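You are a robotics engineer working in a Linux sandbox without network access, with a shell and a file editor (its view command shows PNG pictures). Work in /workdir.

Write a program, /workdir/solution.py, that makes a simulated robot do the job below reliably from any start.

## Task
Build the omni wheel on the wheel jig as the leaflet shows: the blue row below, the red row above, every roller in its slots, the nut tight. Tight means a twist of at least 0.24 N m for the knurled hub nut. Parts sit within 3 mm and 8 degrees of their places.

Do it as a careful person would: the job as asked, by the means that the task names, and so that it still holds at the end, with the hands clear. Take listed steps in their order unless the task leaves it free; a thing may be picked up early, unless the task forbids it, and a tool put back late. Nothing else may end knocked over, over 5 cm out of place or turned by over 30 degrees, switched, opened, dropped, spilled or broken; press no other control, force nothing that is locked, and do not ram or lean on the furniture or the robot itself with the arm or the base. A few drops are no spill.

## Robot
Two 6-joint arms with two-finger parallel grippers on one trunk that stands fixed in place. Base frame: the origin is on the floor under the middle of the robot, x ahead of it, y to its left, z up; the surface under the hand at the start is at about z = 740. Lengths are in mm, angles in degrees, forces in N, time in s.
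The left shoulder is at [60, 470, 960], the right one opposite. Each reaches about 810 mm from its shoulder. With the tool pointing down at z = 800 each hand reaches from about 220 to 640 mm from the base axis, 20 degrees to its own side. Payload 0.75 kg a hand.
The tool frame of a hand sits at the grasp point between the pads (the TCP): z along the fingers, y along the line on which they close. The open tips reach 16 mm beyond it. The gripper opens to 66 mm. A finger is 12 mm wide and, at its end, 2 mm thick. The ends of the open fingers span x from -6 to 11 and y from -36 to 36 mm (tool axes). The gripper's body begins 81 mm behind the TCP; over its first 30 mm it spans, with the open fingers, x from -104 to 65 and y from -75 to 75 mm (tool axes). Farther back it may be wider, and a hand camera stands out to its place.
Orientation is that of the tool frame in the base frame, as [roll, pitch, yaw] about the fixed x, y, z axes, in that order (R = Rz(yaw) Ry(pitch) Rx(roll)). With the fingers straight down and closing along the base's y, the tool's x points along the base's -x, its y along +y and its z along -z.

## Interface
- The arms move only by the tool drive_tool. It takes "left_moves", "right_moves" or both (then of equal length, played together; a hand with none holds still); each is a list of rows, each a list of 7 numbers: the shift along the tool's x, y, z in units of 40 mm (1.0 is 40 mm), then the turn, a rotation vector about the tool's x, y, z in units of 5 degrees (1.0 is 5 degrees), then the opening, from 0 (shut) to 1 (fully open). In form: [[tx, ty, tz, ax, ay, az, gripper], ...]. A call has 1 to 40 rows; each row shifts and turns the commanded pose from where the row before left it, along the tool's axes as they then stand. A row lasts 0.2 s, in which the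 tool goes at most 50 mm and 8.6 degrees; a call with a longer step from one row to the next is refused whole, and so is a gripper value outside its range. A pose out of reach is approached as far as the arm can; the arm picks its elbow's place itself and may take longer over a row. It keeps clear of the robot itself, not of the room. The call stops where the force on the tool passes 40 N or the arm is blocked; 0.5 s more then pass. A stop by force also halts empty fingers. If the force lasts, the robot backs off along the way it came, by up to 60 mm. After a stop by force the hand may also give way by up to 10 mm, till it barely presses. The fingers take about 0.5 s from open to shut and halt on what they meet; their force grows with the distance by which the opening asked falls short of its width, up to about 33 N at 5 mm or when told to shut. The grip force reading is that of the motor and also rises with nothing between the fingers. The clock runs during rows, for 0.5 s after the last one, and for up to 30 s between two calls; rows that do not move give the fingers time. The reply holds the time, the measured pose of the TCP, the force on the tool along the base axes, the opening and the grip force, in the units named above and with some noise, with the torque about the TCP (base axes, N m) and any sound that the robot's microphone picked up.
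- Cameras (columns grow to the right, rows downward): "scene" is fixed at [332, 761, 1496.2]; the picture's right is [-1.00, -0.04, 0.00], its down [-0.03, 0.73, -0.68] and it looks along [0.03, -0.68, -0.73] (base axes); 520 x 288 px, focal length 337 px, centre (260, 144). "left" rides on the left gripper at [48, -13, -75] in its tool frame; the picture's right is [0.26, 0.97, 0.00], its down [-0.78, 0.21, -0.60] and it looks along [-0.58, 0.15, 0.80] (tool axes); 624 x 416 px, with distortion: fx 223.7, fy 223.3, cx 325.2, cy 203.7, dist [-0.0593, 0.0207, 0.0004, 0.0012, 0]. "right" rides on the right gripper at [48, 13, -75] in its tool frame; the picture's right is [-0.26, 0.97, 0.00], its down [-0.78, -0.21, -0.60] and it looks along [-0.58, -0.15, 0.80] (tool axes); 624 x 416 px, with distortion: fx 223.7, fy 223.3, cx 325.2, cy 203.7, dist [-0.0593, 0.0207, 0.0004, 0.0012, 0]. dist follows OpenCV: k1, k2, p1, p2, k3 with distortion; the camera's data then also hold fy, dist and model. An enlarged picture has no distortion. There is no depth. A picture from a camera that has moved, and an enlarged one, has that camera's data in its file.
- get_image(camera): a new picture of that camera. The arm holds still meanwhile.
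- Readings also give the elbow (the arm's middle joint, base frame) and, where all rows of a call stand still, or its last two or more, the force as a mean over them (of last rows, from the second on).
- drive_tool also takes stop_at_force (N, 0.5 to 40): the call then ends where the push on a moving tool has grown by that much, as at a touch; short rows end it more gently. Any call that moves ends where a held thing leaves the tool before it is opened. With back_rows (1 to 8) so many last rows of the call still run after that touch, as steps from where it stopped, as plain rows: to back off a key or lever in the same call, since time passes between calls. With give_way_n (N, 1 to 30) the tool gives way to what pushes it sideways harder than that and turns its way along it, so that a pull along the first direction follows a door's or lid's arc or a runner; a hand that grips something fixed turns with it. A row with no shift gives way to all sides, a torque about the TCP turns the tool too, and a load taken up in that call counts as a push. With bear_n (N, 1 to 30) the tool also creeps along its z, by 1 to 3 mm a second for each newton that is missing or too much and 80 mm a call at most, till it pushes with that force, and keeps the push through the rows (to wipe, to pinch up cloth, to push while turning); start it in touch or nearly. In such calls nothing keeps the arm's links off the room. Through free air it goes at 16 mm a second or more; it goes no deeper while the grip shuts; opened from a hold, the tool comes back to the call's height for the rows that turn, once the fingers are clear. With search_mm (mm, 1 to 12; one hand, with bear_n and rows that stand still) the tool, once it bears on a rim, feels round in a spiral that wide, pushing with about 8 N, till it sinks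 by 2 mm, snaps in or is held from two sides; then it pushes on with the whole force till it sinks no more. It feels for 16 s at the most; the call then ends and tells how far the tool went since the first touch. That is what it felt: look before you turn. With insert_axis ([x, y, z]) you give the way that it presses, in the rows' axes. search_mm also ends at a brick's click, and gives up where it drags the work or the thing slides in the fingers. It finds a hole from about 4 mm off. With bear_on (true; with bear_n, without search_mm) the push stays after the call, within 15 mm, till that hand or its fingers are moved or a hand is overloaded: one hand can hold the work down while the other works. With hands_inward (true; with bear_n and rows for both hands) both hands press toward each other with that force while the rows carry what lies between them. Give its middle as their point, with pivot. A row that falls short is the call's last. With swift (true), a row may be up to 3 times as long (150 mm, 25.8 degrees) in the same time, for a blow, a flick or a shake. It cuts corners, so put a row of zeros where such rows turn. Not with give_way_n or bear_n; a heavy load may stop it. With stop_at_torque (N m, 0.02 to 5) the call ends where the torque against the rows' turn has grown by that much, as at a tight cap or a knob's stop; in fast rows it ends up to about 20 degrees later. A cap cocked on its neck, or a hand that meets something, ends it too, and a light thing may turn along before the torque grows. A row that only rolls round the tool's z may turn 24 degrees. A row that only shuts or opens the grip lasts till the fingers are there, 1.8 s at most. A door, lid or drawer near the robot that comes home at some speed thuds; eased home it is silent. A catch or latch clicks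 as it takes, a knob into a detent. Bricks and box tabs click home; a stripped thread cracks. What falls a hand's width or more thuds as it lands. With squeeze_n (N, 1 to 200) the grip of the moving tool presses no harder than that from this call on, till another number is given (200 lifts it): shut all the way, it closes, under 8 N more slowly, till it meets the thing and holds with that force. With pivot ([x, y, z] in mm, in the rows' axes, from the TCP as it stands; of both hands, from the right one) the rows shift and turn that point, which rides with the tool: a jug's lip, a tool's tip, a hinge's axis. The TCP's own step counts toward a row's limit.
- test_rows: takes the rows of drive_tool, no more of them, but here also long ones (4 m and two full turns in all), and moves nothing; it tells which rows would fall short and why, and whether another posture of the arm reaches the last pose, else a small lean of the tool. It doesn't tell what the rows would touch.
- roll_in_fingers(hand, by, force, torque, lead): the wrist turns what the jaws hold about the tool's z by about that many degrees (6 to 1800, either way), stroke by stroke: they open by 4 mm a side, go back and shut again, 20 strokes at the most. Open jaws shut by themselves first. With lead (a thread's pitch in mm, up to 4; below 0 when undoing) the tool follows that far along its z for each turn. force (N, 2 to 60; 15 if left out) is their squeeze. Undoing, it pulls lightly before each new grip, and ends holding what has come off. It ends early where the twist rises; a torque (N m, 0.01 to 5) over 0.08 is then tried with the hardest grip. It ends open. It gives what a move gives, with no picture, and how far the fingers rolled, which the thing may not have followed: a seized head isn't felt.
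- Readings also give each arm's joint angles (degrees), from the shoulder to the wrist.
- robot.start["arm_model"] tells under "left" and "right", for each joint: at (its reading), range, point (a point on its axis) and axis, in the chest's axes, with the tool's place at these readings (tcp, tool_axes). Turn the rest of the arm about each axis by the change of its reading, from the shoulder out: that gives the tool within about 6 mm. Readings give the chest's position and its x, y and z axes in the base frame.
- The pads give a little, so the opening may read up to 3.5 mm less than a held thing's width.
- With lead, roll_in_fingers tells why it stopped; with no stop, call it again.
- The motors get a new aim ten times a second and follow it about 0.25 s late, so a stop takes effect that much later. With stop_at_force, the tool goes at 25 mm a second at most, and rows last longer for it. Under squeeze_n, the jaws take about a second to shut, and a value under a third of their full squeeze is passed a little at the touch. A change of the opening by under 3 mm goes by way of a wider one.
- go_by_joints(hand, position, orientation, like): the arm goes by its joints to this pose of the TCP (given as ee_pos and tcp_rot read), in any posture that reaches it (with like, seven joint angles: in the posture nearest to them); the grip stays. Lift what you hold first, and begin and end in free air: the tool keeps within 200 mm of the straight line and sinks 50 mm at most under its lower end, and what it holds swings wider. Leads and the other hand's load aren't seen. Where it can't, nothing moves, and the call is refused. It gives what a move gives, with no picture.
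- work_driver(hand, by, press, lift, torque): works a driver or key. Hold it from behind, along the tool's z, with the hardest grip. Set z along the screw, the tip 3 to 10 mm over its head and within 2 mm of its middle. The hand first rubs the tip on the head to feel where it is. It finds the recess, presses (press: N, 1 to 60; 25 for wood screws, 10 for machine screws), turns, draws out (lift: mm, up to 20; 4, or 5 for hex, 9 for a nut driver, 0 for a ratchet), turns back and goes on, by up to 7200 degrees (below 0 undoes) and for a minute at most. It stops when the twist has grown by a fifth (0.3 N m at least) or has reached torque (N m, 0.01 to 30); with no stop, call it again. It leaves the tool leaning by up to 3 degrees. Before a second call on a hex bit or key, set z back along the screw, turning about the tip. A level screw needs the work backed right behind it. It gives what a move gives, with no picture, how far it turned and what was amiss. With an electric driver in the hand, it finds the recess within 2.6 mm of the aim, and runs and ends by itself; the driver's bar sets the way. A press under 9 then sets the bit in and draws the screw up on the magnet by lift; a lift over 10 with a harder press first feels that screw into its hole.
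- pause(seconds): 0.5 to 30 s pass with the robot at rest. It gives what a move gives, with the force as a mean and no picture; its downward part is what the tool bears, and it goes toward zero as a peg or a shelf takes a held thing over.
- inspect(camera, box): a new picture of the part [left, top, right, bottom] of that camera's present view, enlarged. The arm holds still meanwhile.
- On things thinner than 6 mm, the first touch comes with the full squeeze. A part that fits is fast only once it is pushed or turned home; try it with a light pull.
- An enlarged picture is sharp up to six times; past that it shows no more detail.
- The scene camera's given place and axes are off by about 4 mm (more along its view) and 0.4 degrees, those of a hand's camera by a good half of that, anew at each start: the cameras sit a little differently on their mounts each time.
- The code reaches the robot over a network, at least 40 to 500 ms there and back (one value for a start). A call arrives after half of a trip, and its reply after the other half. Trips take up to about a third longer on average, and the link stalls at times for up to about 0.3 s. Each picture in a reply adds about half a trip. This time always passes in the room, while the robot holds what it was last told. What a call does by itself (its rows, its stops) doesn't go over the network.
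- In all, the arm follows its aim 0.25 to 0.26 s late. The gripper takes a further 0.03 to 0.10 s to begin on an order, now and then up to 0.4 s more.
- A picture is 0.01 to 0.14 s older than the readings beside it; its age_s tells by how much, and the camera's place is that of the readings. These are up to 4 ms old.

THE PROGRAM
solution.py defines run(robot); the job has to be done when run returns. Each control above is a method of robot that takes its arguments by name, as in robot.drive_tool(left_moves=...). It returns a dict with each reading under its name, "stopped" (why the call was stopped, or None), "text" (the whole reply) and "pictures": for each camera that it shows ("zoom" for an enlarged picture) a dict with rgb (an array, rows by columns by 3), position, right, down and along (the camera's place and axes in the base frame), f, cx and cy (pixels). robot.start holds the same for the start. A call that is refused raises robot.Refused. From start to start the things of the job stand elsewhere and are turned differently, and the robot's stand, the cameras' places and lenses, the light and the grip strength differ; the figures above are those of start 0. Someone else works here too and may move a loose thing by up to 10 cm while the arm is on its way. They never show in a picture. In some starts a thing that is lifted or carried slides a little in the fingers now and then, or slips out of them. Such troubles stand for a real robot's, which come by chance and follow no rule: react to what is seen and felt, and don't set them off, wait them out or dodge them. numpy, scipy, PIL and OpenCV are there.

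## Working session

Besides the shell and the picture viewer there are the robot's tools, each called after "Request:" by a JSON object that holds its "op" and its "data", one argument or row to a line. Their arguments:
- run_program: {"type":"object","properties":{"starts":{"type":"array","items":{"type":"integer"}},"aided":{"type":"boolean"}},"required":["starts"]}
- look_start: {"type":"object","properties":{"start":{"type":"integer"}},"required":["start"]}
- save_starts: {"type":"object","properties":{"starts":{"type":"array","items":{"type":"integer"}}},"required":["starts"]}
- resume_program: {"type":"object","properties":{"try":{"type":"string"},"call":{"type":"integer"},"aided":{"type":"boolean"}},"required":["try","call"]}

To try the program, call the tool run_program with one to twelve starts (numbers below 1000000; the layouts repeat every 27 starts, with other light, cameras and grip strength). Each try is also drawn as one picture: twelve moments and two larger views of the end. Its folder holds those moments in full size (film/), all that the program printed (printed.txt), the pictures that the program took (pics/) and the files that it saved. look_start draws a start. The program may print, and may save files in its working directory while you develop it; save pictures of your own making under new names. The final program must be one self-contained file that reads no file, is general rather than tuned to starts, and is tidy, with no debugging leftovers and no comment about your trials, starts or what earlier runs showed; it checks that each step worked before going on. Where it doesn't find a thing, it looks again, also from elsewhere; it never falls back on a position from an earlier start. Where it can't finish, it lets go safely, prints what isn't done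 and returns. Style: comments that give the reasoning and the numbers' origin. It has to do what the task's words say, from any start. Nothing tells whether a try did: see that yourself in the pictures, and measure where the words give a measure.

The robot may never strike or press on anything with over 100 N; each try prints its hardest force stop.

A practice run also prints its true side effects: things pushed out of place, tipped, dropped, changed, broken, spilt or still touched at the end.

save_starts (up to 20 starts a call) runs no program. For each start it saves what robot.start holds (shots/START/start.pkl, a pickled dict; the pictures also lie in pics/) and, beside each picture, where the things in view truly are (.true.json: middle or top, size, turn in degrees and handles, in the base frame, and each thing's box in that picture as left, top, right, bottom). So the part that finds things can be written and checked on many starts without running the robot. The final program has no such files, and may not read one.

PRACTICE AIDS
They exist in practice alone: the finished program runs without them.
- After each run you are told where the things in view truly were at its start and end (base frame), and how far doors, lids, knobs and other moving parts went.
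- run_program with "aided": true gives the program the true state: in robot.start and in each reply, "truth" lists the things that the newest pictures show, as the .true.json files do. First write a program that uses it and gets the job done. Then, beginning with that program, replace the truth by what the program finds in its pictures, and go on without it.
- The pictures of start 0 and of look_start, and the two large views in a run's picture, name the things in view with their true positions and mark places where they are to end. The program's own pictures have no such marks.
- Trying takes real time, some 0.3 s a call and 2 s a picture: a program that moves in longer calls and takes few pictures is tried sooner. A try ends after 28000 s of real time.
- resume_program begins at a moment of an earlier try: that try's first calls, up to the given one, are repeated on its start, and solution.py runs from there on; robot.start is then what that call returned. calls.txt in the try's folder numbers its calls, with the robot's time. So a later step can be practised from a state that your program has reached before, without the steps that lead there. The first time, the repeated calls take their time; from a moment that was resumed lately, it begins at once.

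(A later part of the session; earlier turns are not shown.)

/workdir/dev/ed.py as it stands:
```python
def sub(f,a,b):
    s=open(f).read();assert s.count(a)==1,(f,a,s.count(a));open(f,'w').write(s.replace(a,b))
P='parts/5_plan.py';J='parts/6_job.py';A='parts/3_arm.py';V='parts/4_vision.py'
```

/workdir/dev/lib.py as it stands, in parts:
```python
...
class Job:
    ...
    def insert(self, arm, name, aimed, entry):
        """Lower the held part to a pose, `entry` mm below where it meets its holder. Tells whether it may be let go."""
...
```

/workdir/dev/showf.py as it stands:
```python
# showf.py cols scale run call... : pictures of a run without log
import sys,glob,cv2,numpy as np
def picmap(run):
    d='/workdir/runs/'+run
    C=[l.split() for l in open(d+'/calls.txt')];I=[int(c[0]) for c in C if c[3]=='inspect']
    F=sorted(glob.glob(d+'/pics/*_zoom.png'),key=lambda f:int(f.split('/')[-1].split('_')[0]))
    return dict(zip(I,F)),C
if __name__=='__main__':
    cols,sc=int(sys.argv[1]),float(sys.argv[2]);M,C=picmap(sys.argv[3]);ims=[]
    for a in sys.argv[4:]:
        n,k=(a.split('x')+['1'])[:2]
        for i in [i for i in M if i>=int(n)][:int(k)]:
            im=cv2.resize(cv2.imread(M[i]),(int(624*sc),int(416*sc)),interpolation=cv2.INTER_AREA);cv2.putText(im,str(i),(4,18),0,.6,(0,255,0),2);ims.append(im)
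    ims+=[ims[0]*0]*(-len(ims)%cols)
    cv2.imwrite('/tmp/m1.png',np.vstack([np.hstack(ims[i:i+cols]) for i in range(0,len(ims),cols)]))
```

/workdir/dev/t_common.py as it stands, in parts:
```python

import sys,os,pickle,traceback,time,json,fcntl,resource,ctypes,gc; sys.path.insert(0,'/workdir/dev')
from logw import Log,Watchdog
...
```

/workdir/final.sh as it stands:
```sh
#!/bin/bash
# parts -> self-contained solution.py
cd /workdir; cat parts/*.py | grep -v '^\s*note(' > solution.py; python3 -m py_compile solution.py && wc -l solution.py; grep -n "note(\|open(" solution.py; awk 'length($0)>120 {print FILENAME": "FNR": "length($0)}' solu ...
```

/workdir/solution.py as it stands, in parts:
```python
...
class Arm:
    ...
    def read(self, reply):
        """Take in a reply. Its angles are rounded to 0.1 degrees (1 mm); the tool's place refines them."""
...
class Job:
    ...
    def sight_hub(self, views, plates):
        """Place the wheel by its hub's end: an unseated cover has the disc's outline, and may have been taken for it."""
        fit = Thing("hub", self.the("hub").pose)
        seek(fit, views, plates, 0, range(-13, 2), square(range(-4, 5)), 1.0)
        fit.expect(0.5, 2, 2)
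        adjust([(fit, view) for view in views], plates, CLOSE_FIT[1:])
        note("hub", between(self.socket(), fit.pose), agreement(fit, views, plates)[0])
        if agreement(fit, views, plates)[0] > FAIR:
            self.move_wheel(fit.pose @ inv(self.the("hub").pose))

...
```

```bash
cd /workdir; ls runs | tail -3; grep -v "^  at\|STATE\|closing\|sits roller" runs/034_start35/notes.txt | cut -c1-150 | head -50
```

```text
032_start32
032_start35
034_start35
wheel 641 [0.8 -0.2 9.8 -0.7 -3.4 -1.8] 0.71
hub [1.2 -0.2 0.9 -0.3 -1.4 -2.7] 0.52
examined 651 blue cover [568.8 92.3 800.0] 0.70 3
found blue cover [568.8 92.3 800.0] 0.70
   sits blue cover [0.3 0.0 4.0] 2.35
== plan 651 blue cover [568.8 92.3 800.0] left 7.28 38 False [20.6 18.0]
saw 655 blue cover [-0.1 -0.1 0.4 0.1 -0.0 0.1] 0.69
saw 657 blue cover [-0.1 0.2 -0.1 -0.0 0.1 -0.0] 0.66
closed [-0.6 0.3 0.0 -1.0] 37.10 17.50
in hand 667 [0.5 0.5 0.3 0.4 2.4 -0.5] [64.1] [-0.5 0.5 24.1] 37.10
goal cost 0.37 0
in hand 672 [-0.0 0.1 -0.1 0.3 -0.1 -0.0] [63.1] [-0.5 0.5 24.1] 37.10
down [0.1 0.2 0.2 0.5] [-0.1 0.2] 1.73
wheel 703 [-0.3 0.5 0.5 0.3 -0.6 -3.5] 0.61
row [535.3 114.6 785.8] 0.37
row [570.0 131.8 786.3] 0.39
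row [600.3 70.9 785.1] 0.40
row [566.7 54.0 785.1] 0.40
row [533.3 74.1 785.7] 0.42
row [603.3 109.7 785.1] 0.52
== plan 703 blue cover [385.0 135.0 747.5] left 1.49 38 True [21.0 21.1]
saw 707 blue cover [1.1 -0.0 0.0 0.0 -0.1 0.1] 0.73
saw 709 blue cover [-0.3 -0.0 0.1 -0.0 -0.1 0.0] 0.66
closed [-0.0 -1.1 0.3 -1.1] 36.40 18.00
in hand 717 [-0.6 0.5 0.0 -0.1 0.1 -0.9] [65.5] [8.1 0.5 23.1] 36.40
goal cost 0.80 0
in hand 721 [-0.0 0.0 0.1 -0.2 -0.5 -0.2] [56.7] [8.1 0.5 23.3] 36.40
down [0.0 0.3 0.2 0.5] [-0.4 -0.5] 0.82
examined 751 blue cover [569.0 92.8 796.0] 0.60 3
   sits blue cover [-0.1 0.4 0.2] 0.43
   sits blue cover [-0.1 0.4 0.2] 0.43
== plan 751 red disc [619.3 255.1 757.9] left 1.54 54 True [21.4 21.2]
saw 754 red disc [-0.2 0.3 0.1 0.1 -0.0 0.1] 0.65
saw 756 red disc [-0.3 -0.1 0.2 0.1 0.1 0.0] 0.61
closed [-0.3 -0.3 0.1 -1.2] 53.60 16.40
in hand 764 [-0.5 0.5 0.1 0.2 0.1 -0.1] [52.6] [5.5 0.5 18.7] 53.60
goal cost 0.77 0
in hand 768 [0.0 0.1 -0.1 0.1 0.0 -0.1] [51.5] [5.5 0.5 18.6] 53.60
down [0.4 -0.4 -0.2 0.6] [-0.5 -0.3] 1.64
examined 795 red disc [569.2 92.6 808.3] 0.64 3
   sits red disc [0.2 0.3 0.1] 0.35
   sits red disc [0.2 0.3 0.1] 0.35
Traceback (most recent call last):
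  File "solution.py", line 2167, in run
    try: _run(Log(robot))
         ~~~~^^^^^^^^^^^^
  File "solution.py", line 2104, in run
    job.build()
    ~~~~~~~~~^^
  File "solution.py", line 2163, in build
```

```bash
cd /workdir && rm -rf dev/parts_v8 && cp -r parts dev/parts_v8 && ./final.sh && cat > dev/ends.py <<'E'
import sys;sys.path.insert(0,'/workdir/dev')
from showf import *
ims=[]
for s in sys.argv[2:]:
    M,C=picmap(sys.argv[1]+'_start'+s);K=list(M)
    for i in (K[-4],K[-3]):
        im=cv2.imread(M[i])[28:388,132:492].copy();im=(255*(im/255.)**.75).astype(np.uint8);im=cv2.resize(im,(260,260),interpolation=cv2.INTER_AREA);cv2.putText(im,s,(4,18),0,.6,(0,255,0),2);ims.append(im)
ims+=[ims[0]*0]*(-len(ims)%6)
cv2.imwrite('/tmp/m1.png',np.vstack([np.hstack(ims[i:i+6]) for i in range(0,len(ims),6)]))
E
rm -f /tmp/m1.png; python3 dev/ends.py 032 20 21 22 23 24 25 26 30 32
```

```text
2094 solution.py
solution.py: 1584: 121
```

View /tmp/m1.png

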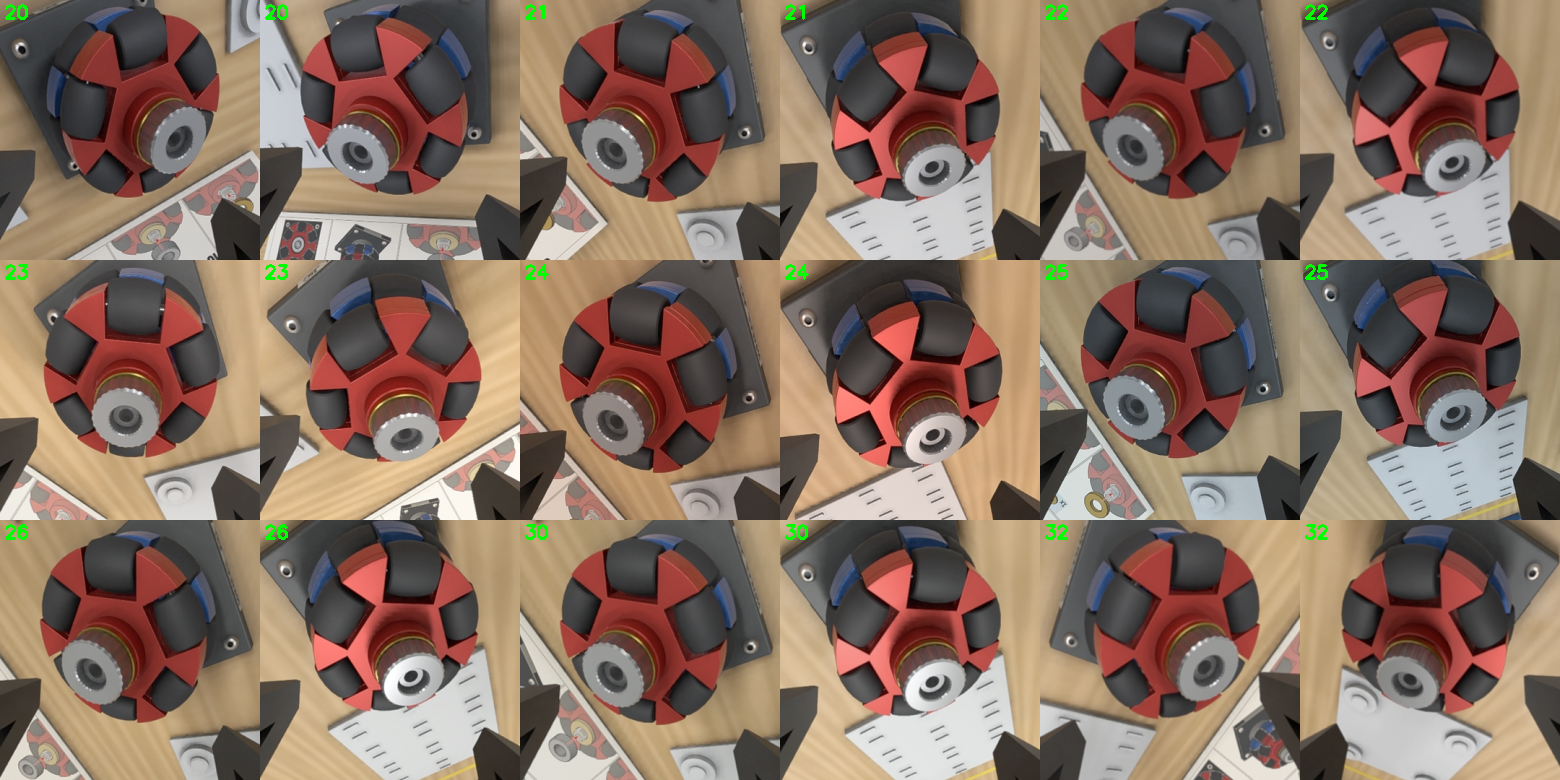

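```bash
cd /workdir && python3 - <<'E'
exec(open('/workdir/dev/ed.py').read())
sub(J,'''"""Place the wheel by its hub's end: an unseated cover has the disc's outline, and may have been taken for it."""''','''"""Place the wheel by its hub's end: an unseated cover has the disc's outline, and may be taken for it."""''')
E
rm -rf dev/parts_v8 && cp -r parts dev/parts_v8 && ./final.sh && cp solution.py dev/final_v8.py
```

```text
2094 solution.py
```

Request:
{"op": "run_program", "data": {
  "starts": [34,36,41,42,43,45,46,54,56,58,60,62]
}}

```text
start 34: the program ran to its end; ended at 2820 s after 1428 calls; force stops 0; side effects: none; picture: runs/035_start34/film.png
truly, at the start (base frame, mm): hexagon hub middle [350.0, 124.0, 776.0], turned -68.0 degrees; blue slotted disc middle [467.0, 232.0, 758.0], turned -82.0 degrees; blue cover disc middle [438.0, 438.0, 748.0], turned -126.0 degrees; rubber roller middle [354.0, -64.0, 751.0], turned 63.0 degrees; rubber roller middle [566.0, -163.0, 759.0], turned -163.0 degrees; rubber roller middle [419.0, -261.0, 751.0], turned -130.0 degrees; rubber roller middle [660.0, 88.0, 751.0], turned -20.0 degrees; rubber roller middle [362.0, -131.0, 751.0], turned -13.0 degrees; rubber roller middle [345.0, -193.0, 751.0], turned 142.0 degrees; red slotted disc middle [593.0, 232.0, 758.0], turned -71.0 degrees; red cover disc middle [593.0, 358.0, 760.0], turned -66.0 degrees; rubber roller middle [576.0, -257.0, 751.0], turned 111.0 degrees; rubber roller middle [530.0, -106.0, 759.0], turned 99.0 degrees; rubber roller middle [517.0, 141.0, 761.0], turned -63.0 degrees; rubber roller middle [642.0, -191.0, 753.0], turned -78.0 degrees; rubber roller middle [500.0, -15.0, 759.0], turned 90.0 degrees
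truly, at the end (base frame, mm): hexagon hub middle [560.0, 95.0, 804.0], turned 87.0 degrees; blue slotted disc middle [560.0, 95.0, 783.0], turned 26.0 degrees; blue cover disc middle [560.0, 95.0, 795.0], turned 88.0 degrees; rubber roller middle [578.0, 61.0, 810.0], turned -62.0 degrees; rubber roller middle [539.0, 62.0, 810.0], turned 58.0 degrees; rubber roller middle [527.0, 116.0, 785.0], turned 146.0 degrees; rubber roller middle [562.0, 134.0, 785.0], turned -94.0 degrees; rubber roller middle [581.0, 127.0, 810.0], turned 58.0 degrees; red slotted disc middle [560.0, 95.0, 808.0], turned -62.0 degrees; red cover disc middle [560.0, 95.0, 820.0], turned -63.0 degrees; rubber roller middle [599.0, 94.0, 810.0], turned 177.0 degrees; rubber roller middle [521.0, 96.0, 810.0], turned -2.0 degrees; rubber roller middle [558.0, 57.0, 785.0], turned 86.0 degrees; rubber roller middle [542.0, 130.0, 810.0], turned -62.0 degrees; rubber roller middle [525.0, 77.0, 785.0], turned 27.0 degrees; brass hub washer middle [560.0, 95.0, 830.0], turned 3.0 degrees
The wheel is built; the nut took a twist of 0.41 N m.

start 36: the program ran to its end; ended at 2688 s after 1436 calls; force stops 0; side effects: none; picture: runs/035_start36/film.png
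truly, at the start (base frame, mm): hexagon hub middle [311.0, 88.0, 776.0], turned -92.0 degrees; blue slotted disc middle [426.0, 209.0, 758.0], turned -78.0 degrees; blue cover disc middle [442.0, 394.0, 754.0], turned 85.0 degrees; rubber roller middle [612.0, 59.0, 751.0], turned -174.0 degrees; rubber roller middle [553.0, -309.0, 751.0], turned 145.0 degrees; rubber roller middle [371.0, 41.0, 751.0], turned -58.0 degrees; rubber roller middle [480.0, -204.0, 759.0], turned 178.0 degrees; rubber roller middle [662.0, -274.0, 751.0], turned -42.0 degrees; rubber roller middle [436.0, -156.0, 759.0], turned -40.0 degrees; red slotted disc middle [552.0, 217.0, 758.0], turned -67.0 degrees; red cover disc middle [593.0, 370.0, 754.0], turned -34.0 degrees; rubber roller middle [619.0, -14.0, 751.0], turned 20.0 degrees; rubber roller middle [320.0, -284.0, 751.0], turned -63.0 degrees; rubber roller middle [312.0, -80.0, 751.0], turned 126.0 degrees; rubber roller middle [429.0, -280.0, 751.0], turned -161.0 degrees; rubber roller middle [616.0, -211.0, 751.0], turned -163.0 degrees
truly, at the end (base frame, mm): hexagon hub middle [510.0, 45.0, 804.0], turned 27.0 degrees; blue slotted disc middle [510.0, 45.0, 783.0], turned 24.0 degrees; blue cover disc middle [510.0, 45.0, 795.0], turned -36.0 degrees; rubber roller middle [478.0, 67.0, 785.0], turned -36.0 degrees; rubber roller middle [488.0, 13.0, 810.0], turned -123.0 degrees; rubber roller middle [541.0, 23.0, 785.0], turned -36.0 degrees; rubber roller middle [471.0, 47.0, 810.0], turned 177.0 degrees; rubber roller middle [528.0, 11.0, 810.0], turned -63.0 degrees; rubber roller middle [514.0, 84.0, 785.0], turned 84.0 degrees; red slotted disc middle [510.0, 45.0, 808.0], turned -3.0 degrees; red cover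 disc middle [510.0, 45.0, 820.0], turned -123.0 degrees; rubber roller middle [474.0, 30.0, 785.0], turned 25.0 degrees; rubber roller middle [549.0, 43.0, 810.0], turned 177.0 degrees; rubber roller middle [507.0, 6.0, 785.0], turned 84.0 degrees; rubber roller middle [532.0, 77.0, 810.0], turned -123.0 degrees; rubber roller middle [492.0, 79.0, 810.0], turned 117.0 degrees
Looking again: the roller is not in its seat.
The wheel is built; the nut took a twist of 0.48 N m.

start 41: the program ran to its end; ended at 2396 s after 1303 calls; force stops 0; side effects: none; picture: runs/035_start41/film.png
truly, at the start (base frame, mm): hexagon hub middle [347.0, 226.0, 776.0], turned -80.0 degrees; blue slotted disc middle [405.0, 319.0, 758.0], turned -78.0 degrees; blue cover disc middle [374.0, 478.0, 756.0], turned -53.0 degrees; rubber roller middle [326.0, -130.0, 751.0], turned -39.0 degrees; rubber roller middle [420.0, -51.0, 759.0], turned 39.0 degrees; rubber roller middle [639.0, 49.0, 751.0], turned -124.0 degrees; rubber roller middle [629.0, -42.0, 751.0], turned -167.0 degrees; rubber roller middle [301.0, 289.0, 751.0], turned 158.0 degrees; rubber roller middle [327.0, 28.0, 751.0], turned -33.0 degrees; red slotted disc middle [531.0, 328.0, 758.0], turned -67.0 degrees; red cover disc middle [515.0, 526.0, 751.0], turned 3.0 degrees; rubber roller middle [470.0, 50.0, 759.0], turned 88.0 degrees; rubber roller middle [397.0, -156.0, 751.0], turned 130.0 degrees; rubber roller middle [465.0, 109.0, 751.0], turned -85.0 degrees; rubber roller middle [432.0, 235.0, 751.0], turned 96.0 degrees; rubber roller middle [581.0, -132.0, 751.0], turned -45.0 degrees
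truly, at the end (base frame, mm): hexagon hub middle [510.0, 195.0, 804.0], turned 88.0 degrees; blue slotted disc middle [510.0, 195.0, 783.0], turned -32.0 degrees; blue cover disc middle [510.0, 195.0, 795.0], turned 88.0 degrees; rubber roller middle [548.0, 193.0, 810.0], turned 178.0 degrees; rubber roller middle [527.0, 161.0, 810.0], turned -62.0 degrees; rubber roller middle [530.0, 228.0, 810.0], turned -122.0 degrees; rubber roller middle [475.0, 177.0, 785.0], turned -152.0 degrees; rubber roller middle [512.0, 234.0, 785.0], turned -92.0 degrees; red slotted disc middle [510.0, 195.0, 808.0], turned 58.0 degrees; red cover disc middle [510.0, 195.0, 820.0], turned -63.0 degrees; rubber roller middle [507.0, 157.0, 785.0], turned -92.0 degrees; rubber roller middle [471.0, 198.0, 810.0], turned 178.0 degrees; rubber roller middle [477.0, 216.0, 785.0], turned 148.0 degrees; rubber roller middle [544.0, 213.0, 785.0], turned -152.0 degrees; rubber roller middle [492.0, 230.0, 810.0], turned 118.0 degrees; rubber roller middle [488.0, 163.0, 810.0], turned 58.0 degrees
Looking again: the roller is not where it was.
The wheel is built; the nut took a twist of 0.40 N m.

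start 42: the program ran to its end; ended at 2219 s after 1254 calls; force stops 0; side effects: none; picture: runs/035_start42/film.png
truly, at the start (base frame, mm): hexagon hub middle [353.0, 166.0, 776.0], turned -47.0 degrees; blue slotted disc middle [417.0, 282.0, 758.0], turned -82.0 degrees; blue cover disc middle [372.0, 467.0, 751.0], turned -127.0 degrees; rubber roller middle [359.0, -24.0, 751.0], turned 52.0 degrees; rubber roller middle [297.0, 285.0, 751.0], turned -50.0 degrees; rubber roller middle [287.0, -51.0, 751.0], turned 125.0 degrees; rubber roller middle [562.0, 9.0, 759.0], turned 100.0 degrees; rubber roller middle [622.0, -77.0, 751.0], turned 173.0 degrees; rubber roller middle [616.0, 118.0, 751.0], turned -167.0 degrees; red slotted disc middle [543.0, 282.0, 758.0], turned -71.0 degrees; red cover disc middle [631.0, 438.0, 748.0], turned -155.0 degrees; rubber roller middle [381.0, -153.0, 751.0], turned 6.0 degrees; rubber roller middle [292.0, -105.0, 751.0], turned -54.0 degrees; rubber roller middle [582.0, -200.0, 751.0], turned 120.0 degrees; rubber roller middle [308.0, 50.0, 751.0], turned 13.0 degrees; rubber roller middle [411.0, 171.0, 751.0], turned -8.0 degrees
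truly, at the end (base frame, mm): hexagon hub middle [510.0, 145.0, 804.0], turned -92.0 degrees; blue slotted disc middle [510.0, 145.0, 783.0], turned -154.0 degrees; blue cover disc middle [510.0, 145.0, 795.0], turned 148.0 degrees; rubber roller middle [527.0, 110.0, 810.0], turned 118.0 degrees; rubber roller middle [476.0, 127.0, 785.0], turned 26.0 degrees; rubber roller middle [509.0, 106.0, 785.0], turned -94.0 degrees; rubber roller middle [530.0, 178.0, 810.0], turned -122.0 degrees; rubber roller middle [471.0, 146.0, 810.0], turned -2.0 degrees; red slotted disc middle [510.0, 145.0, 808.0], turned 178.0 degrees; red cover disc middle [510.0, 145.0, 820.0], turned 118.0 degrees; rubber roller middle [491.0, 180.0, 810.0], turned -62.0 degrees; rubber roller middle [549.0, 143.0, 810.0], turned 178.0 degrees; rubber roller middle [489.0, 112.0, 810.0], turned -122.0 degrees; rubber roller middle [477.0, 166.0, 785.0], turned 147.0 degrees; brass hub washer middle [510.0, 145.0, 830.0], turned -23.0 degrees; knurled hub nut middle [510.0, 145.0, 838.0], turned -177.0 degrees
Looking again: stopped in row 6 (left hand): the held thing left the tool; the commanded pose is now the measured one.
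The wheel is built; the nut took a twist of 0.38 N m.

start 43: the program ran to its end; ended at 2737 s after 1318 calls; force stops 0; side effects: none; picture: runs/035_start43/film.png
truly, at the start (base frame, mm): hexagon hub middle [386.0, 233.0, 776.0], turned 144.0 degrees; blue slotted disc middle [364.0, 404.0, 758.0], turned -103.0 degrees; blue cover disc middle [452.0, 543.0, 755.0], turned 88.0 degrees; rubber roller middle [517.0, -163.0, 751.0], turned -143.0 degrees; rubber roller middle [319.0, 34.0, 751.0], turned 73.0 degrees; rubber roller middle [600.0, 145.0, 751.0], turned 21.0 degrees; rubber roller middle [367.0, -131.0, 751.0], turned 120.0 degrees; rubber roller middle [651.0, -167.0, 751.0], turned -122.0 degrees; rubber roller middle [287.0, 134.0, 751.0], turned -17.0 degrees; red slotted disc middle [482.0, 360.0, 758.0], turned -92.0 degrees; red cover disc middle [595.0, 490.0, 751.0], turned 23.0 degrees; rubber roller middle [602.0, 218.0, 751.0], turned 169.0 degrees; rubber roller middle [447.0, 259.0, 751.0], turned 33.0 degrees; rubber roller middle [292.0, 262.0, 751.0], turned -36.0 degrees; rubber roller middle [558.0, 129.0, 751.0], turned 174.0 degrees; rubber roller middle [615.0, 34.0, 759.0], turned 61.0 degrees
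truly, at the end (base frame, mm): hexagon hub middle [510.0, 195.0, 804.0], turned -153.0 degrees; blue slotted disc middle [510.0, 195.0, 783.0], turned -93.0 degrees; blue cover disc middle [510.0, 195.0, 795.0], turned -93.0 degrees; rubber roller middle [531.0, 228.0, 810.0], turned 57.0 degrees; rubber roller middle [512.0, 234.0, 785.0], turned 87.0 degrees; rubber roller middle [492.0, 230.0, 810.0], turned 116.0 degrees; rubber roller middle [548.0, 192.0, 810.0], turned 177.0 degrees; rubber roller middle [477.0, 216.0, 785.0], turned -33.0 degrees; red slotted disc middle [510.0, 195.0, 808.0], turned -3.0 degrees; red cover disc middle [510.0, 195.0, 820.0], turned 176.0 degrees; rubber roller middle [471.0, 198.0, 810.0], turned 177.0 degrees; rubber roller middle [475.0, 177.0, 785.0], turned -153.0 degrees; rubber roller middle [488.0, 163.0, 810.0], turned 56.0 degrees; rubber roller middle [527.0, 160.0, 810.0], turned 116.0 degrees; rubber roller middle [509.0, 156.0, 785.0], turned -93.0 degrees; brass hub washer middle [510.0, 195.0, 830.0], turned -80.0 degrees
Looking again: the blue cover is not in its seat.
The wheel is built; the nut took a twist of 0.41 N m.

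start 45: the program ran to its end; ended at 2797 s after 1330 calls; force stops 0; side effects: none; picture: runs/035_start45/film.png
truly, at the start (base frame, mm): hexagon hub middle [315.0, 169.0, 776.0], turned 146.0 degrees; blue slotted disc middle [443.0, 266.0, 758.0], turned -76.0 degrees; blue cover disc middle [371.0, 391.0, 755.0], turned -164.0 degrees; rubber roller middle [281.0, 235.0, 751.0], turned 175.0 degrees; rubber roller middle [512.0, 27.0, 759.0], turned 149.0 degrees; rubber roller middle [445.0, 34.0, 759.0], turned -90.0 degrees; rubber roller middle [353.0, -190.0, 751.0], turned -102.0 degrees; rubber roller middle [408.0, 105.0, 751.0], turned -170.0 degrees; rubber roller middle [425.0, -75.0, 761.0], turned 155.0 degrees; red slotted disc middle [568.0, 280.0, 758.0], turned -65.0 degrees; red cover disc middle [580.0, 484.0, 748.0], turned 102.0 degrees; rubber roller middle [617.0, -44.0, 751.0], turned 148.0 degrees; rubber roller middle [352.0, 27.0, 751.0], turned -11.0 degrees; rubber roller middle [670.0, -191.0, 751.0], turned 35.0 degrees; rubber roller middle [323.0, -141.0, 751.0], turned 178.0 degrees; rubber roller middle [292.0, -86.0, 751.0], turned 131.0 degrees
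truly, at the end (base frame, mm): hexagon hub middle [510.0, 145.0, 804.0], turned -33.0 degrees; blue slotted disc middle [510.0, 145.0, 783.0], turned 87.0 degrees; blue cover disc middle [510.0, 145.0, 795.0], turned 87.0 degrees; rubber roller middle [542.0, 123.0, 785.0], turned -33.0 degrees; rubber roller middle [513.0, 183.0, 785.0], turned 86.0 degrees; rubber roller middle [545.0, 161.0, 785.0], turned -154.0 degrees; rubber roller middle [549.0, 143.0, 810.0], turned -4.0 degrees; rubber roller middle [509.0, 106.0, 785.0], turned -93.0 degrees; rubber roller middle [493.0, 180.0, 810.0], turned 116.0 degrees; red slotted disc middle [510.0, 145.0, 808.0], turned -4.0 degrees; red cover disc middle [510.0, 145.0, 820.0], turned -64.0 degrees; rubber roller middle [528.0, 110.0, 810.0], turned -63.0 degrees; rubber roller middle [476.0, 127.0, 785.0], turned 26.0 degrees; rubber roller middle [532.0, 177.0, 810.0], turned -124.0 degrees; rubber roller middle [490.0, 112.0, 810.0], turned -124.0 degrees; rubber roller middle [478.0, 167.0, 785.0], turned 147.0 degrees
Looking again: the roller is not where it was.
The wheel is built; the nut took a twist of 0.40 N m.

start 46: the program ran to its end; ended at 2705 s after 1487 calls; force stops 0; side effects: none; picture: runs/035_start46/film.png
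truly, at the start (base frame, mm): hexagon hub middle [355.0, 164.0, 776.0], turned -96.0 degrees; blue slotted disc middle [402.0, 282.0, 758.0], turned -85.0 degrees; blue cover disc middle [372.0, 453.0, 755.0], turned 88.0 degrees; rubber roller middle [611.0, 20.0, 751.0], turned 37.0 degrees; rubber roller middle [296.0, 16.0, 751.0], turned 18.0 degrees; rubber roller middle [457.0, -111.0, 759.0], turned 70.0 degrees; rubber roller middle [409.0, 88.0, 751.0], turned 80.0 degrees; rubber roller middle [608.0, -182.0, 751.0], turned 104.0 degrees; rubber roller middle [549.0, 59.0, 751.0], turned 73.0 degrees; red slotted disc middle [528.0, 275.0, 758.0], turned -74.0 degrees; red cover disc middle [526.0, 499.0, 748.0], turned -93.0 degrees; rubber roller middle [554.0, 182.0, 761.0], turned 16.0 degrees; rubber roller middle [349.0, 21.0, 751.0], turned -22.0 degrees; rubber roller middle [320.0, -75.0, 751.0], turned -59.0 degrees; rubber roller middle [537.0, -76.0, 759.0], turned -144.0 degrees; rubber roller middle [626.0, 54.0, 751.0], turned -74.0 degrees
truly, at the end (base frame, mm): hexagon hub middle [510.0, 145.0, 804.0], turned -93.0 degrees; blue slotted disc middle [510.0, 145.0, 783.0], turned 86.0 degrees; blue cover disc middle [510.0, 145.0, 795.0], turned -152.0 degrees; rubber roller middle [476.0, 127.0, 785.0], turned 26.0 degrees; rubber roller middle [549.0, 143.0, 810.0], turned 177.0 degrees; rubber roller middle [543.0, 125.0, 785.0], turned 146.0 degrees; rubber roller middle [471.0, 148.0, 810.0], turned -3.0 degrees; rubber roller middle [478.0, 167.0, 785.0], turned -33.0 degrees; red slotted disc middle [510.0, 145.0, 808.0], turned 117.0 degrees; red cover disc middle [510.0, 145.0, 820.0], turned 57.0 degrees; rubber roller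 middle [508.0, 107.0, 785.0], turned -94.0 degrees; rubber roller middle [545.0, 162.0, 785.0], turned 26.0 degrees; rubber roller middle [528.0, 111.0, 810.0], turned -63.0 degrees; rubber roller middle [531.0, 178.0, 810.0], turned -123.0 degrees; rubber roller middle [489.0, 113.0, 810.0], turned 57.0 degrees; rubber roller middle [493.0, 180.0, 810.0], turned 117.0 degrees
Looking again: the roller has shifted in the fingers.
While backing off: the roller has turned in the fingers.
The wheel is built; the nut took a twist of 0.37 N m.

start 54: the program ran to its end; ended at 2628 s after 1395 calls; force stops 0; side effects: none; picture: runs/035_start54/film.png
truly, at the start (base frame, mm): hexagon hub middle [304.0, 281.0, 776.0], turned -166.0 degrees; blue slotted disc middle [404.0, 200.0, 758.0], turned -85.0 degrees; blue cover disc middle [440.0, 376.0, 755.0], turned -154.0 degrees; rubber roller middle [335.0, -189.0, 751.0], turned 13.0 degrees; rubber roller middle [325.0, -128.0, 751.0], turned 175.0 degrees; rubber roller middle [591.0, -306.0, 751.0], turned 108.0 degrees; rubber roller middle [647.0, -283.0, 751.0], turned -150.0 degrees; rubber roller middle [442.0, -306.0, 751.0], turned -109.0 degrees; rubber roller middle [531.0, -40.0, 751.0], turned -123.0 degrees; red slotted disc middle [530.0, 194.0, 758.0], turned -74.0 degrees; red cover disc middle [595.0, 377.0, 751.0], turned 30.0 degrees; rubber roller middle [616.0, -158.0, 751.0], turned 43.0 degrees; rubber roller middle [445.0, 103.0, 751.0], turned -87.0 degrees; rubber roller middle [299.0, 91.0, 751.0], turned 63.0 degrees; rubber roller middle [617.0, -47.0, 751.0], turned -172.0 degrees; rubber roller middle [720.0, -237.0, 751.0], turned 82.0 degrees
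truly, at the end (base frame, mm): hexagon hub middle [510.0, 45.0, 804.0], turned 87.0 degrees; blue slotted disc middle [510.0, 45.0, 783.0], turned -33.0 degrees; blue cover disc middle [510.0, 45.0, 795.0], turned 147.0 degrees; rubber roller middle [508.0, 7.0, 785.0], turned 87.0 degrees; rubber roller middle [475.0, 28.0, 785.0], turned 27.0 degrees; rubber roller middle [471.0, 47.0, 810.0], turned -3.0 degrees; rubber roller middle [488.0, 13.0, 810.0], turned -123.0 degrees; rubber roller middle [491.0, 79.0, 810.0], turned 117.0 degrees; rubber roller middle [549.0, 44.0, 810.0], turned -2.0 degrees; red slotted disc middle [510.0, 45.0, 808.0], turned -3.0 degrees; red cover disc middle [510.0, 45.0, 820.0], turned -63.0 degrees; rubber roller middle [529.0, 11.0, 810.0], turned 117.0 degrees; rubber roller middle [477.0, 66.0, 785.0], turned -33.0 degrees; rubber roller middle [511.0, 84.0, 785.0], turned -93.0 degrees; rubber roller middle [532.0, 77.0, 810.0], turned -123.0 degrees; brass hub washer middle [510.0, 44.0, 830.0], turned 25.0 degrees
The wheel is built; the nut took a twist of 0.46 N m.

start 56: the program ran to its end; ended at 2516 s after 1390 calls; force stops 0; side effects: none; picture: runs/035_start56/film.png
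truly, at the start (base frame, mm): hexagon hub middle [374.0, 177.0, 776.0], turned -81.0 degrees; blue slotted disc middle [389.0, 277.0, 758.0], turned -77.0 degrees; blue cover disc middle [344.0, 453.0, 754.0], turned -60.0 degrees; rubber roller middle [621.0, 18.0, 751.0], turned 2.0 degrees; rubber roller middle [416.0, 120.0, 751.0], turned -83.0 degrees; rubber roller middle [320.0, -127.0, 751.0], turned -178.0 degrees; rubber roller middle [309.0, -177.0, 751.0], turned -108.0 degrees; rubber roller middle [294.0, 163.0, 751.0], turned 95.0 degrees; rubber roller middle [627.0, 109.0, 751.0], turned 158.0 degrees; red slotted disc middle [515.0, 287.0, 758.0], turned -66.0 degrees; red cover disc middle [581.0, 445.0, 748.0], turned -20.0 degrees; rubber roller middle [495.0, 28.0, 761.0], turned -22.0 degrees; rubber roller middle [629.0, -203.0, 751.0], turned 8.0 degrees; rubber roller middle [437.0, -204.0, 751.0], turned 152.0 degrees; rubber roller middle [650.0, -114.0, 751.0], turned -68.0 degrees; rubber roller middle [472.0, 95.0, 761.0], turned -78.0 degrees
truly, at the end (base frame, mm): hexagon hub middle [510.0, 145.0, 804.0], turned 147.0 degrees; blue slotted disc middle [510.0, 145.0, 783.0], turned -153.0 degrees; blue cover disc middle [510.0, 145.0, 795.0], turned 26.0 degrees; rubber roller middle [476.0, 128.0, 785.0], turned -153.0 degrees; rubber roller middle [542.0, 124.0, 785.0], turned -34.0 degrees; rubber roller middle [527.0, 110.0, 810.0], turned 115.0 degrees; rubber roller middle [494.0, 180.0, 810.0], turned 116.0 degrees; rubber roller middle [478.0, 166.0, 785.0], turned 146.0 degrees; red slotted disc middle [510.0, 145.0, 808.0], turned -4.0 degrees; red cover disc middle [510.0, 145.0, 820.0], turned 56.0 degrees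; rubber roller middle [508.0, 107.0, 785.0], turned 87.0 degrees; rubber roller middle [532.0, 177.0, 810.0], turned 56.0 degrees; rubber roller middle [549.0, 142.0, 810.0], turned 176.0 degrees; rubber roller middle [471.0, 147.0, 810.0], turned -4.0 degrees; rubber roller middle [512.0, 184.0, 785.0], turned -93.0 degrees; rubber roller middle [488.0, 112.0, 810.0], turned -124.0 degrees
The wheel is built; the nut took a twist of 0.39 N m.

start 58: the program ran to its end; ended at 3260 s after 1541 calls; force stops 0; side effects: none; picture: runs/035_start58/film.png
truly, at the start (base frame, mm): hexagon hub middle [362.0, 180.0, 776.0], turned 96.0 degrees; blue slotted disc middle [446.0, 76.0, 758.0], turned -84.0 degrees; blue cover disc middle [414.0, 292.0, 748.0], turned 176.0 degrees; rubber roller middle [293.0, -204.0, 751.0], turned -134.0 degrees; rubber roller middle [586.0, -47.0, 751.0], turned 54.0 degrees; rubber roller middle [691.0, -399.0, 751.0], turned -91.0 degrees; rubber roller middle [572.0, -406.0, 751.0], turned -155.0 degrees; rubber roller middle [404.0, -240.0, 759.0], turned -71.0 degrees; rubber roller middle [406.0, -51.0, 751.0], turned 162.0 degrees; red slotted disc middle [572.0, 73.0, 758.0], turned -73.0 degrees; red cover disc middle [596.0, 260.0, 754.0], turned 161.0 degrees; rubber roller middle [473.0, -93.0, 761.0], turned -123.0 degrees; rubber roller middle [471.0, -156.0, 759.0], turned 148.0 degrees; rubber roller middle [408.0, -4.0, 751.0], turned -91.0 degrees; rubber roller middle [658.0, -231.0, 751.0], turned 2.0 degrees; rubber roller middle [684.0, -342.0, 751.0], turned -26.0 degrees
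truly, at the end (base frame, mm): hexagon hub middle [510.0, -55.0, 804.0], turned -33.0 degrees; blue slotted disc middle [510.0, -55.0, 783.0], turned -154.0 degrees; blue cover disc middle [510.0, -55.0, 795.0], turned 26.0 degrees; rubber roller middle [476.0, -73.0, 785.0], turned -154.0 degrees; rubber roller middle [529.0, -89.0, 810.0], turned -62.0 degrees; rubber roller middle [508.0, -94.0, 785.0], turned 86.0 degrees; rubber roller middle [532.0, -23.0, 810.0], turned 58.0 degrees; red slotted disc middle [510.0, -55.0, 808.0], turned -62.0 degrees; red cover disc middle [510.0, -55.0, 820.0], turned 57.0 degrees; rubber roller middle [478.0, -33.0, 785.0], turned 146.0 degrees; rubber roller middle [511.0, -16.0, 785.0], turned -94.0 degrees; rubber roller middle [493.0, -20.0, 810.0], turned 118.0 degrees; rubber roller middle [490.0, -88.0, 810.0], turned 58.0 degrees; rubber roller middle [549.0, -57.0, 810.0], turned -2.0 degrees; rubber roller middle [472.0, -52.0, 810.0], turned 178.0 degrees; brass hub washer middle [510.0, -55.0, 830.0], turned -8.0 degrees
Looking again: the roller is not in its seat.
The wheel is built; the nut took a twist of 0.48 N m.

start 60: the program ran to its end; ended at 3088 s after 1468 calls; force stops 0; side effects: none; picture: runs/035_start60/film.png
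truly, at the start (base frame, mm): hexagon hub middle [396.0, 37.0, 776.0], turned 125.0 degrees; blue slotted disc middle [406.0, 132.0, 758.0], turned -80.0 degrees; blue cover disc middle [370.0, 326.0, 751.0], turned -142.0 degrees; rubber roller middle [532.0, -324.0, 751.0], turned 179.0 degrees; rubber roller middle [490.0, -114.0, 759.0], turned -136.0 degrees; rubber roller middle [420.0, -241.0, 759.0], turned 148.0 degrees; rubber roller middle [283.0, 109.0, 751.0], turned 150.0 degrees; rubber roller middle [311.0, -156.0, 751.0], turned -37.0 degrees; red slotted disc middle [532.0, 136.0, 758.0], turned -69.0 degrees; red cover disc middle [562.0, 310.0, 755.0], turned 13.0 degrees; rubber roller middle [485.0, -68.0, 754.0], turned 179.0 degrees; rubber roller middle [633.0, -311.0, 751.0], turned 48.0 degrees; rubber roller middle [462.0, 40.0, 761.0], turned -101.0 degrees; rubber roller middle [489.0, -334.0, 751.0], turned 171.0 degrees; rubber roller middle [551.0, -190.0, 759.0], turned -99.0 degrees; rubber roller middle [343.0, -323.0, 751.0], turned 131.0 degrees
truly, at the end (base frame, mm): hexagon hub middle [510.0, -5.0, 804.0], turned 147.0 degrees; blue slotted disc middle [510.0, -5.0, 783.0], turned -34.0 degrees; blue cover disc middle [510.0, -5.0, 795.0], turned 86.0 degrees; rubber roller middle [471.0, -2.0, 810.0], turned 177.0 degrees; rubber roller middle [541.0, -27.0, 785.0], turned 146.0 degrees; rubber roller middle [489.0, -37.0, 810.0], turned -124.0 degrees; rubber roller middle [531.0, 28.0, 810.0], turned 56.0 degrees; rubber roller middle [511.0, 34.0, 785.0], turned -93.0 degrees; rubber roller middle [508.0, -43.0, 785.0], turned -94.0 degrees; red slotted disc middle [510.0, -5.0, 808.0], turned 176.0 degrees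; red cover disc middle [510.0, -5.0, 820.0], turned -124.0 degrees; rubber roller middle [475.0, -22.0, 785.0], turned 26.0 degrees; rubber roller middle [526.0, -40.0, 810.0], turned 116.0 degrees; rubber roller middle [478.0, 17.0, 785.0], turned 146.0 degrees; rubber roller middle [548.0, -7.0, 810.0], turned 177.0 degrees; rubber roller middle [493.0, 31.0, 810.0], turned 116.0 degrees
Looking again: stopped in row 18 (left hand): the held thing left the tool; the commanded pose is now the measured one.
The wheel is built; the nut took a twist of 0.40 N m.

start 62: the program ran to its end; ended at 3424 s after 1628 calls; force stops 0; side effects: none; picture: runs/035_start62/film.png
truly, at the start (base frame, mm): hexagon hub middle [464.0, 41.0, 776.0], turned 164.0 degrees; blue slotted disc middle [483.0, 244.0, 758.0], turned -76.0 degrees; blue cover disc middle [407.0, 382.0, 754.0], turned 65.0 degrees; rubber roller middle [602.0, 67.0, 761.0], turned 14.0 degrees; rubber roller middle [586.0, -268.0, 751.0], turned -58.0 degrees; rubber roller middle [560.0, -174.0, 759.0], turned -106.0 degrees; rubber roller middle [383.0, 132.0, 751.0], turned 28.0 degrees; rubber roller middle [601.0, 121.0, 761.0], turned -165.0 degrees; rubber roller middle [470.0, -178.0, 761.0], turned 173.0 degrees; red slotted disc middle [608.0, 258.0, 758.0], turned -65.0 degrees; red cover disc middle [639.0, 423.0, 754.0], turned 111.0 degrees; rubber roller middle [414.0, -87.0, 751.0], turned -174.0 degrees; rubber roller middle [678.0, -168.0, 751.0], turned -128.0 degrees; rubber roller middle [464.0, 143.0, 751.0], turned -137.0 degrees; rubber roller middle [341.0, -211.0, 751.0], turned -180.0 degrees; rubber roller middle [470.0, -21.0, 759.0], turned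 90.0 degrees
truly, at the end (base frame, mm): hexagon hub middle [560.0, 95.0, 804.0], turned -153.0 degrees; blue slotted disc middle [560.0, 95.0, 783.0], turned 148.0 degrees; blue cover disc middle [560.0, 95.0, 795.0], turned 148.0 degrees; rubber roller middle [599.0, 93.0, 810.0], turned 177.0 degrees; rubber roller middle [521.0, 97.0, 810.0], turned 177.0 degrees; rubber roller middle [593.0, 75.0, 785.0], turned 148.0 degrees; rubber roller middle [558.0, 57.0, 785.0], turned 88.0 degrees; rubber roller middle [538.0, 63.0, 810.0], turned -123.0 degrees; red slotted disc middle [560.0, 95.0, 808.0], turned -63.0 degrees; red cover disc middle [560.0, 95.0, 820.0], turned 57.0 degrees; rubber roller middle [582.0, 127.0, 810.0], turned -123.0 degrees; rubber roller middle [577.0, 60.0, 810.0], turned 117.0 degrees; rubber roller middle [595.0, 112.0, 785.0], turned 27.0 degrees; rubber roller middle [525.0, 78.0, 785.0], turned 28.0 degrees; rubber roller middle [527.0, 115.0, 785.0], turned -32.0 degrees; rubber roller middle [542.0, 129.0, 810.0], turned -63.0 degrees
Looking again: the roller is not in its seat.
The wheel is built; the nut took a twist of 0.36 N m.
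```

```bash
cd /workdir; rm -f /tmp/m1.png; python3 dev/ends.py 035 34 36 41 42 43 45 46 54 56 58 60 62
df -h /workdir | tail -1
```

```text
/dev/vda        252G   12G   71G  14% /
```

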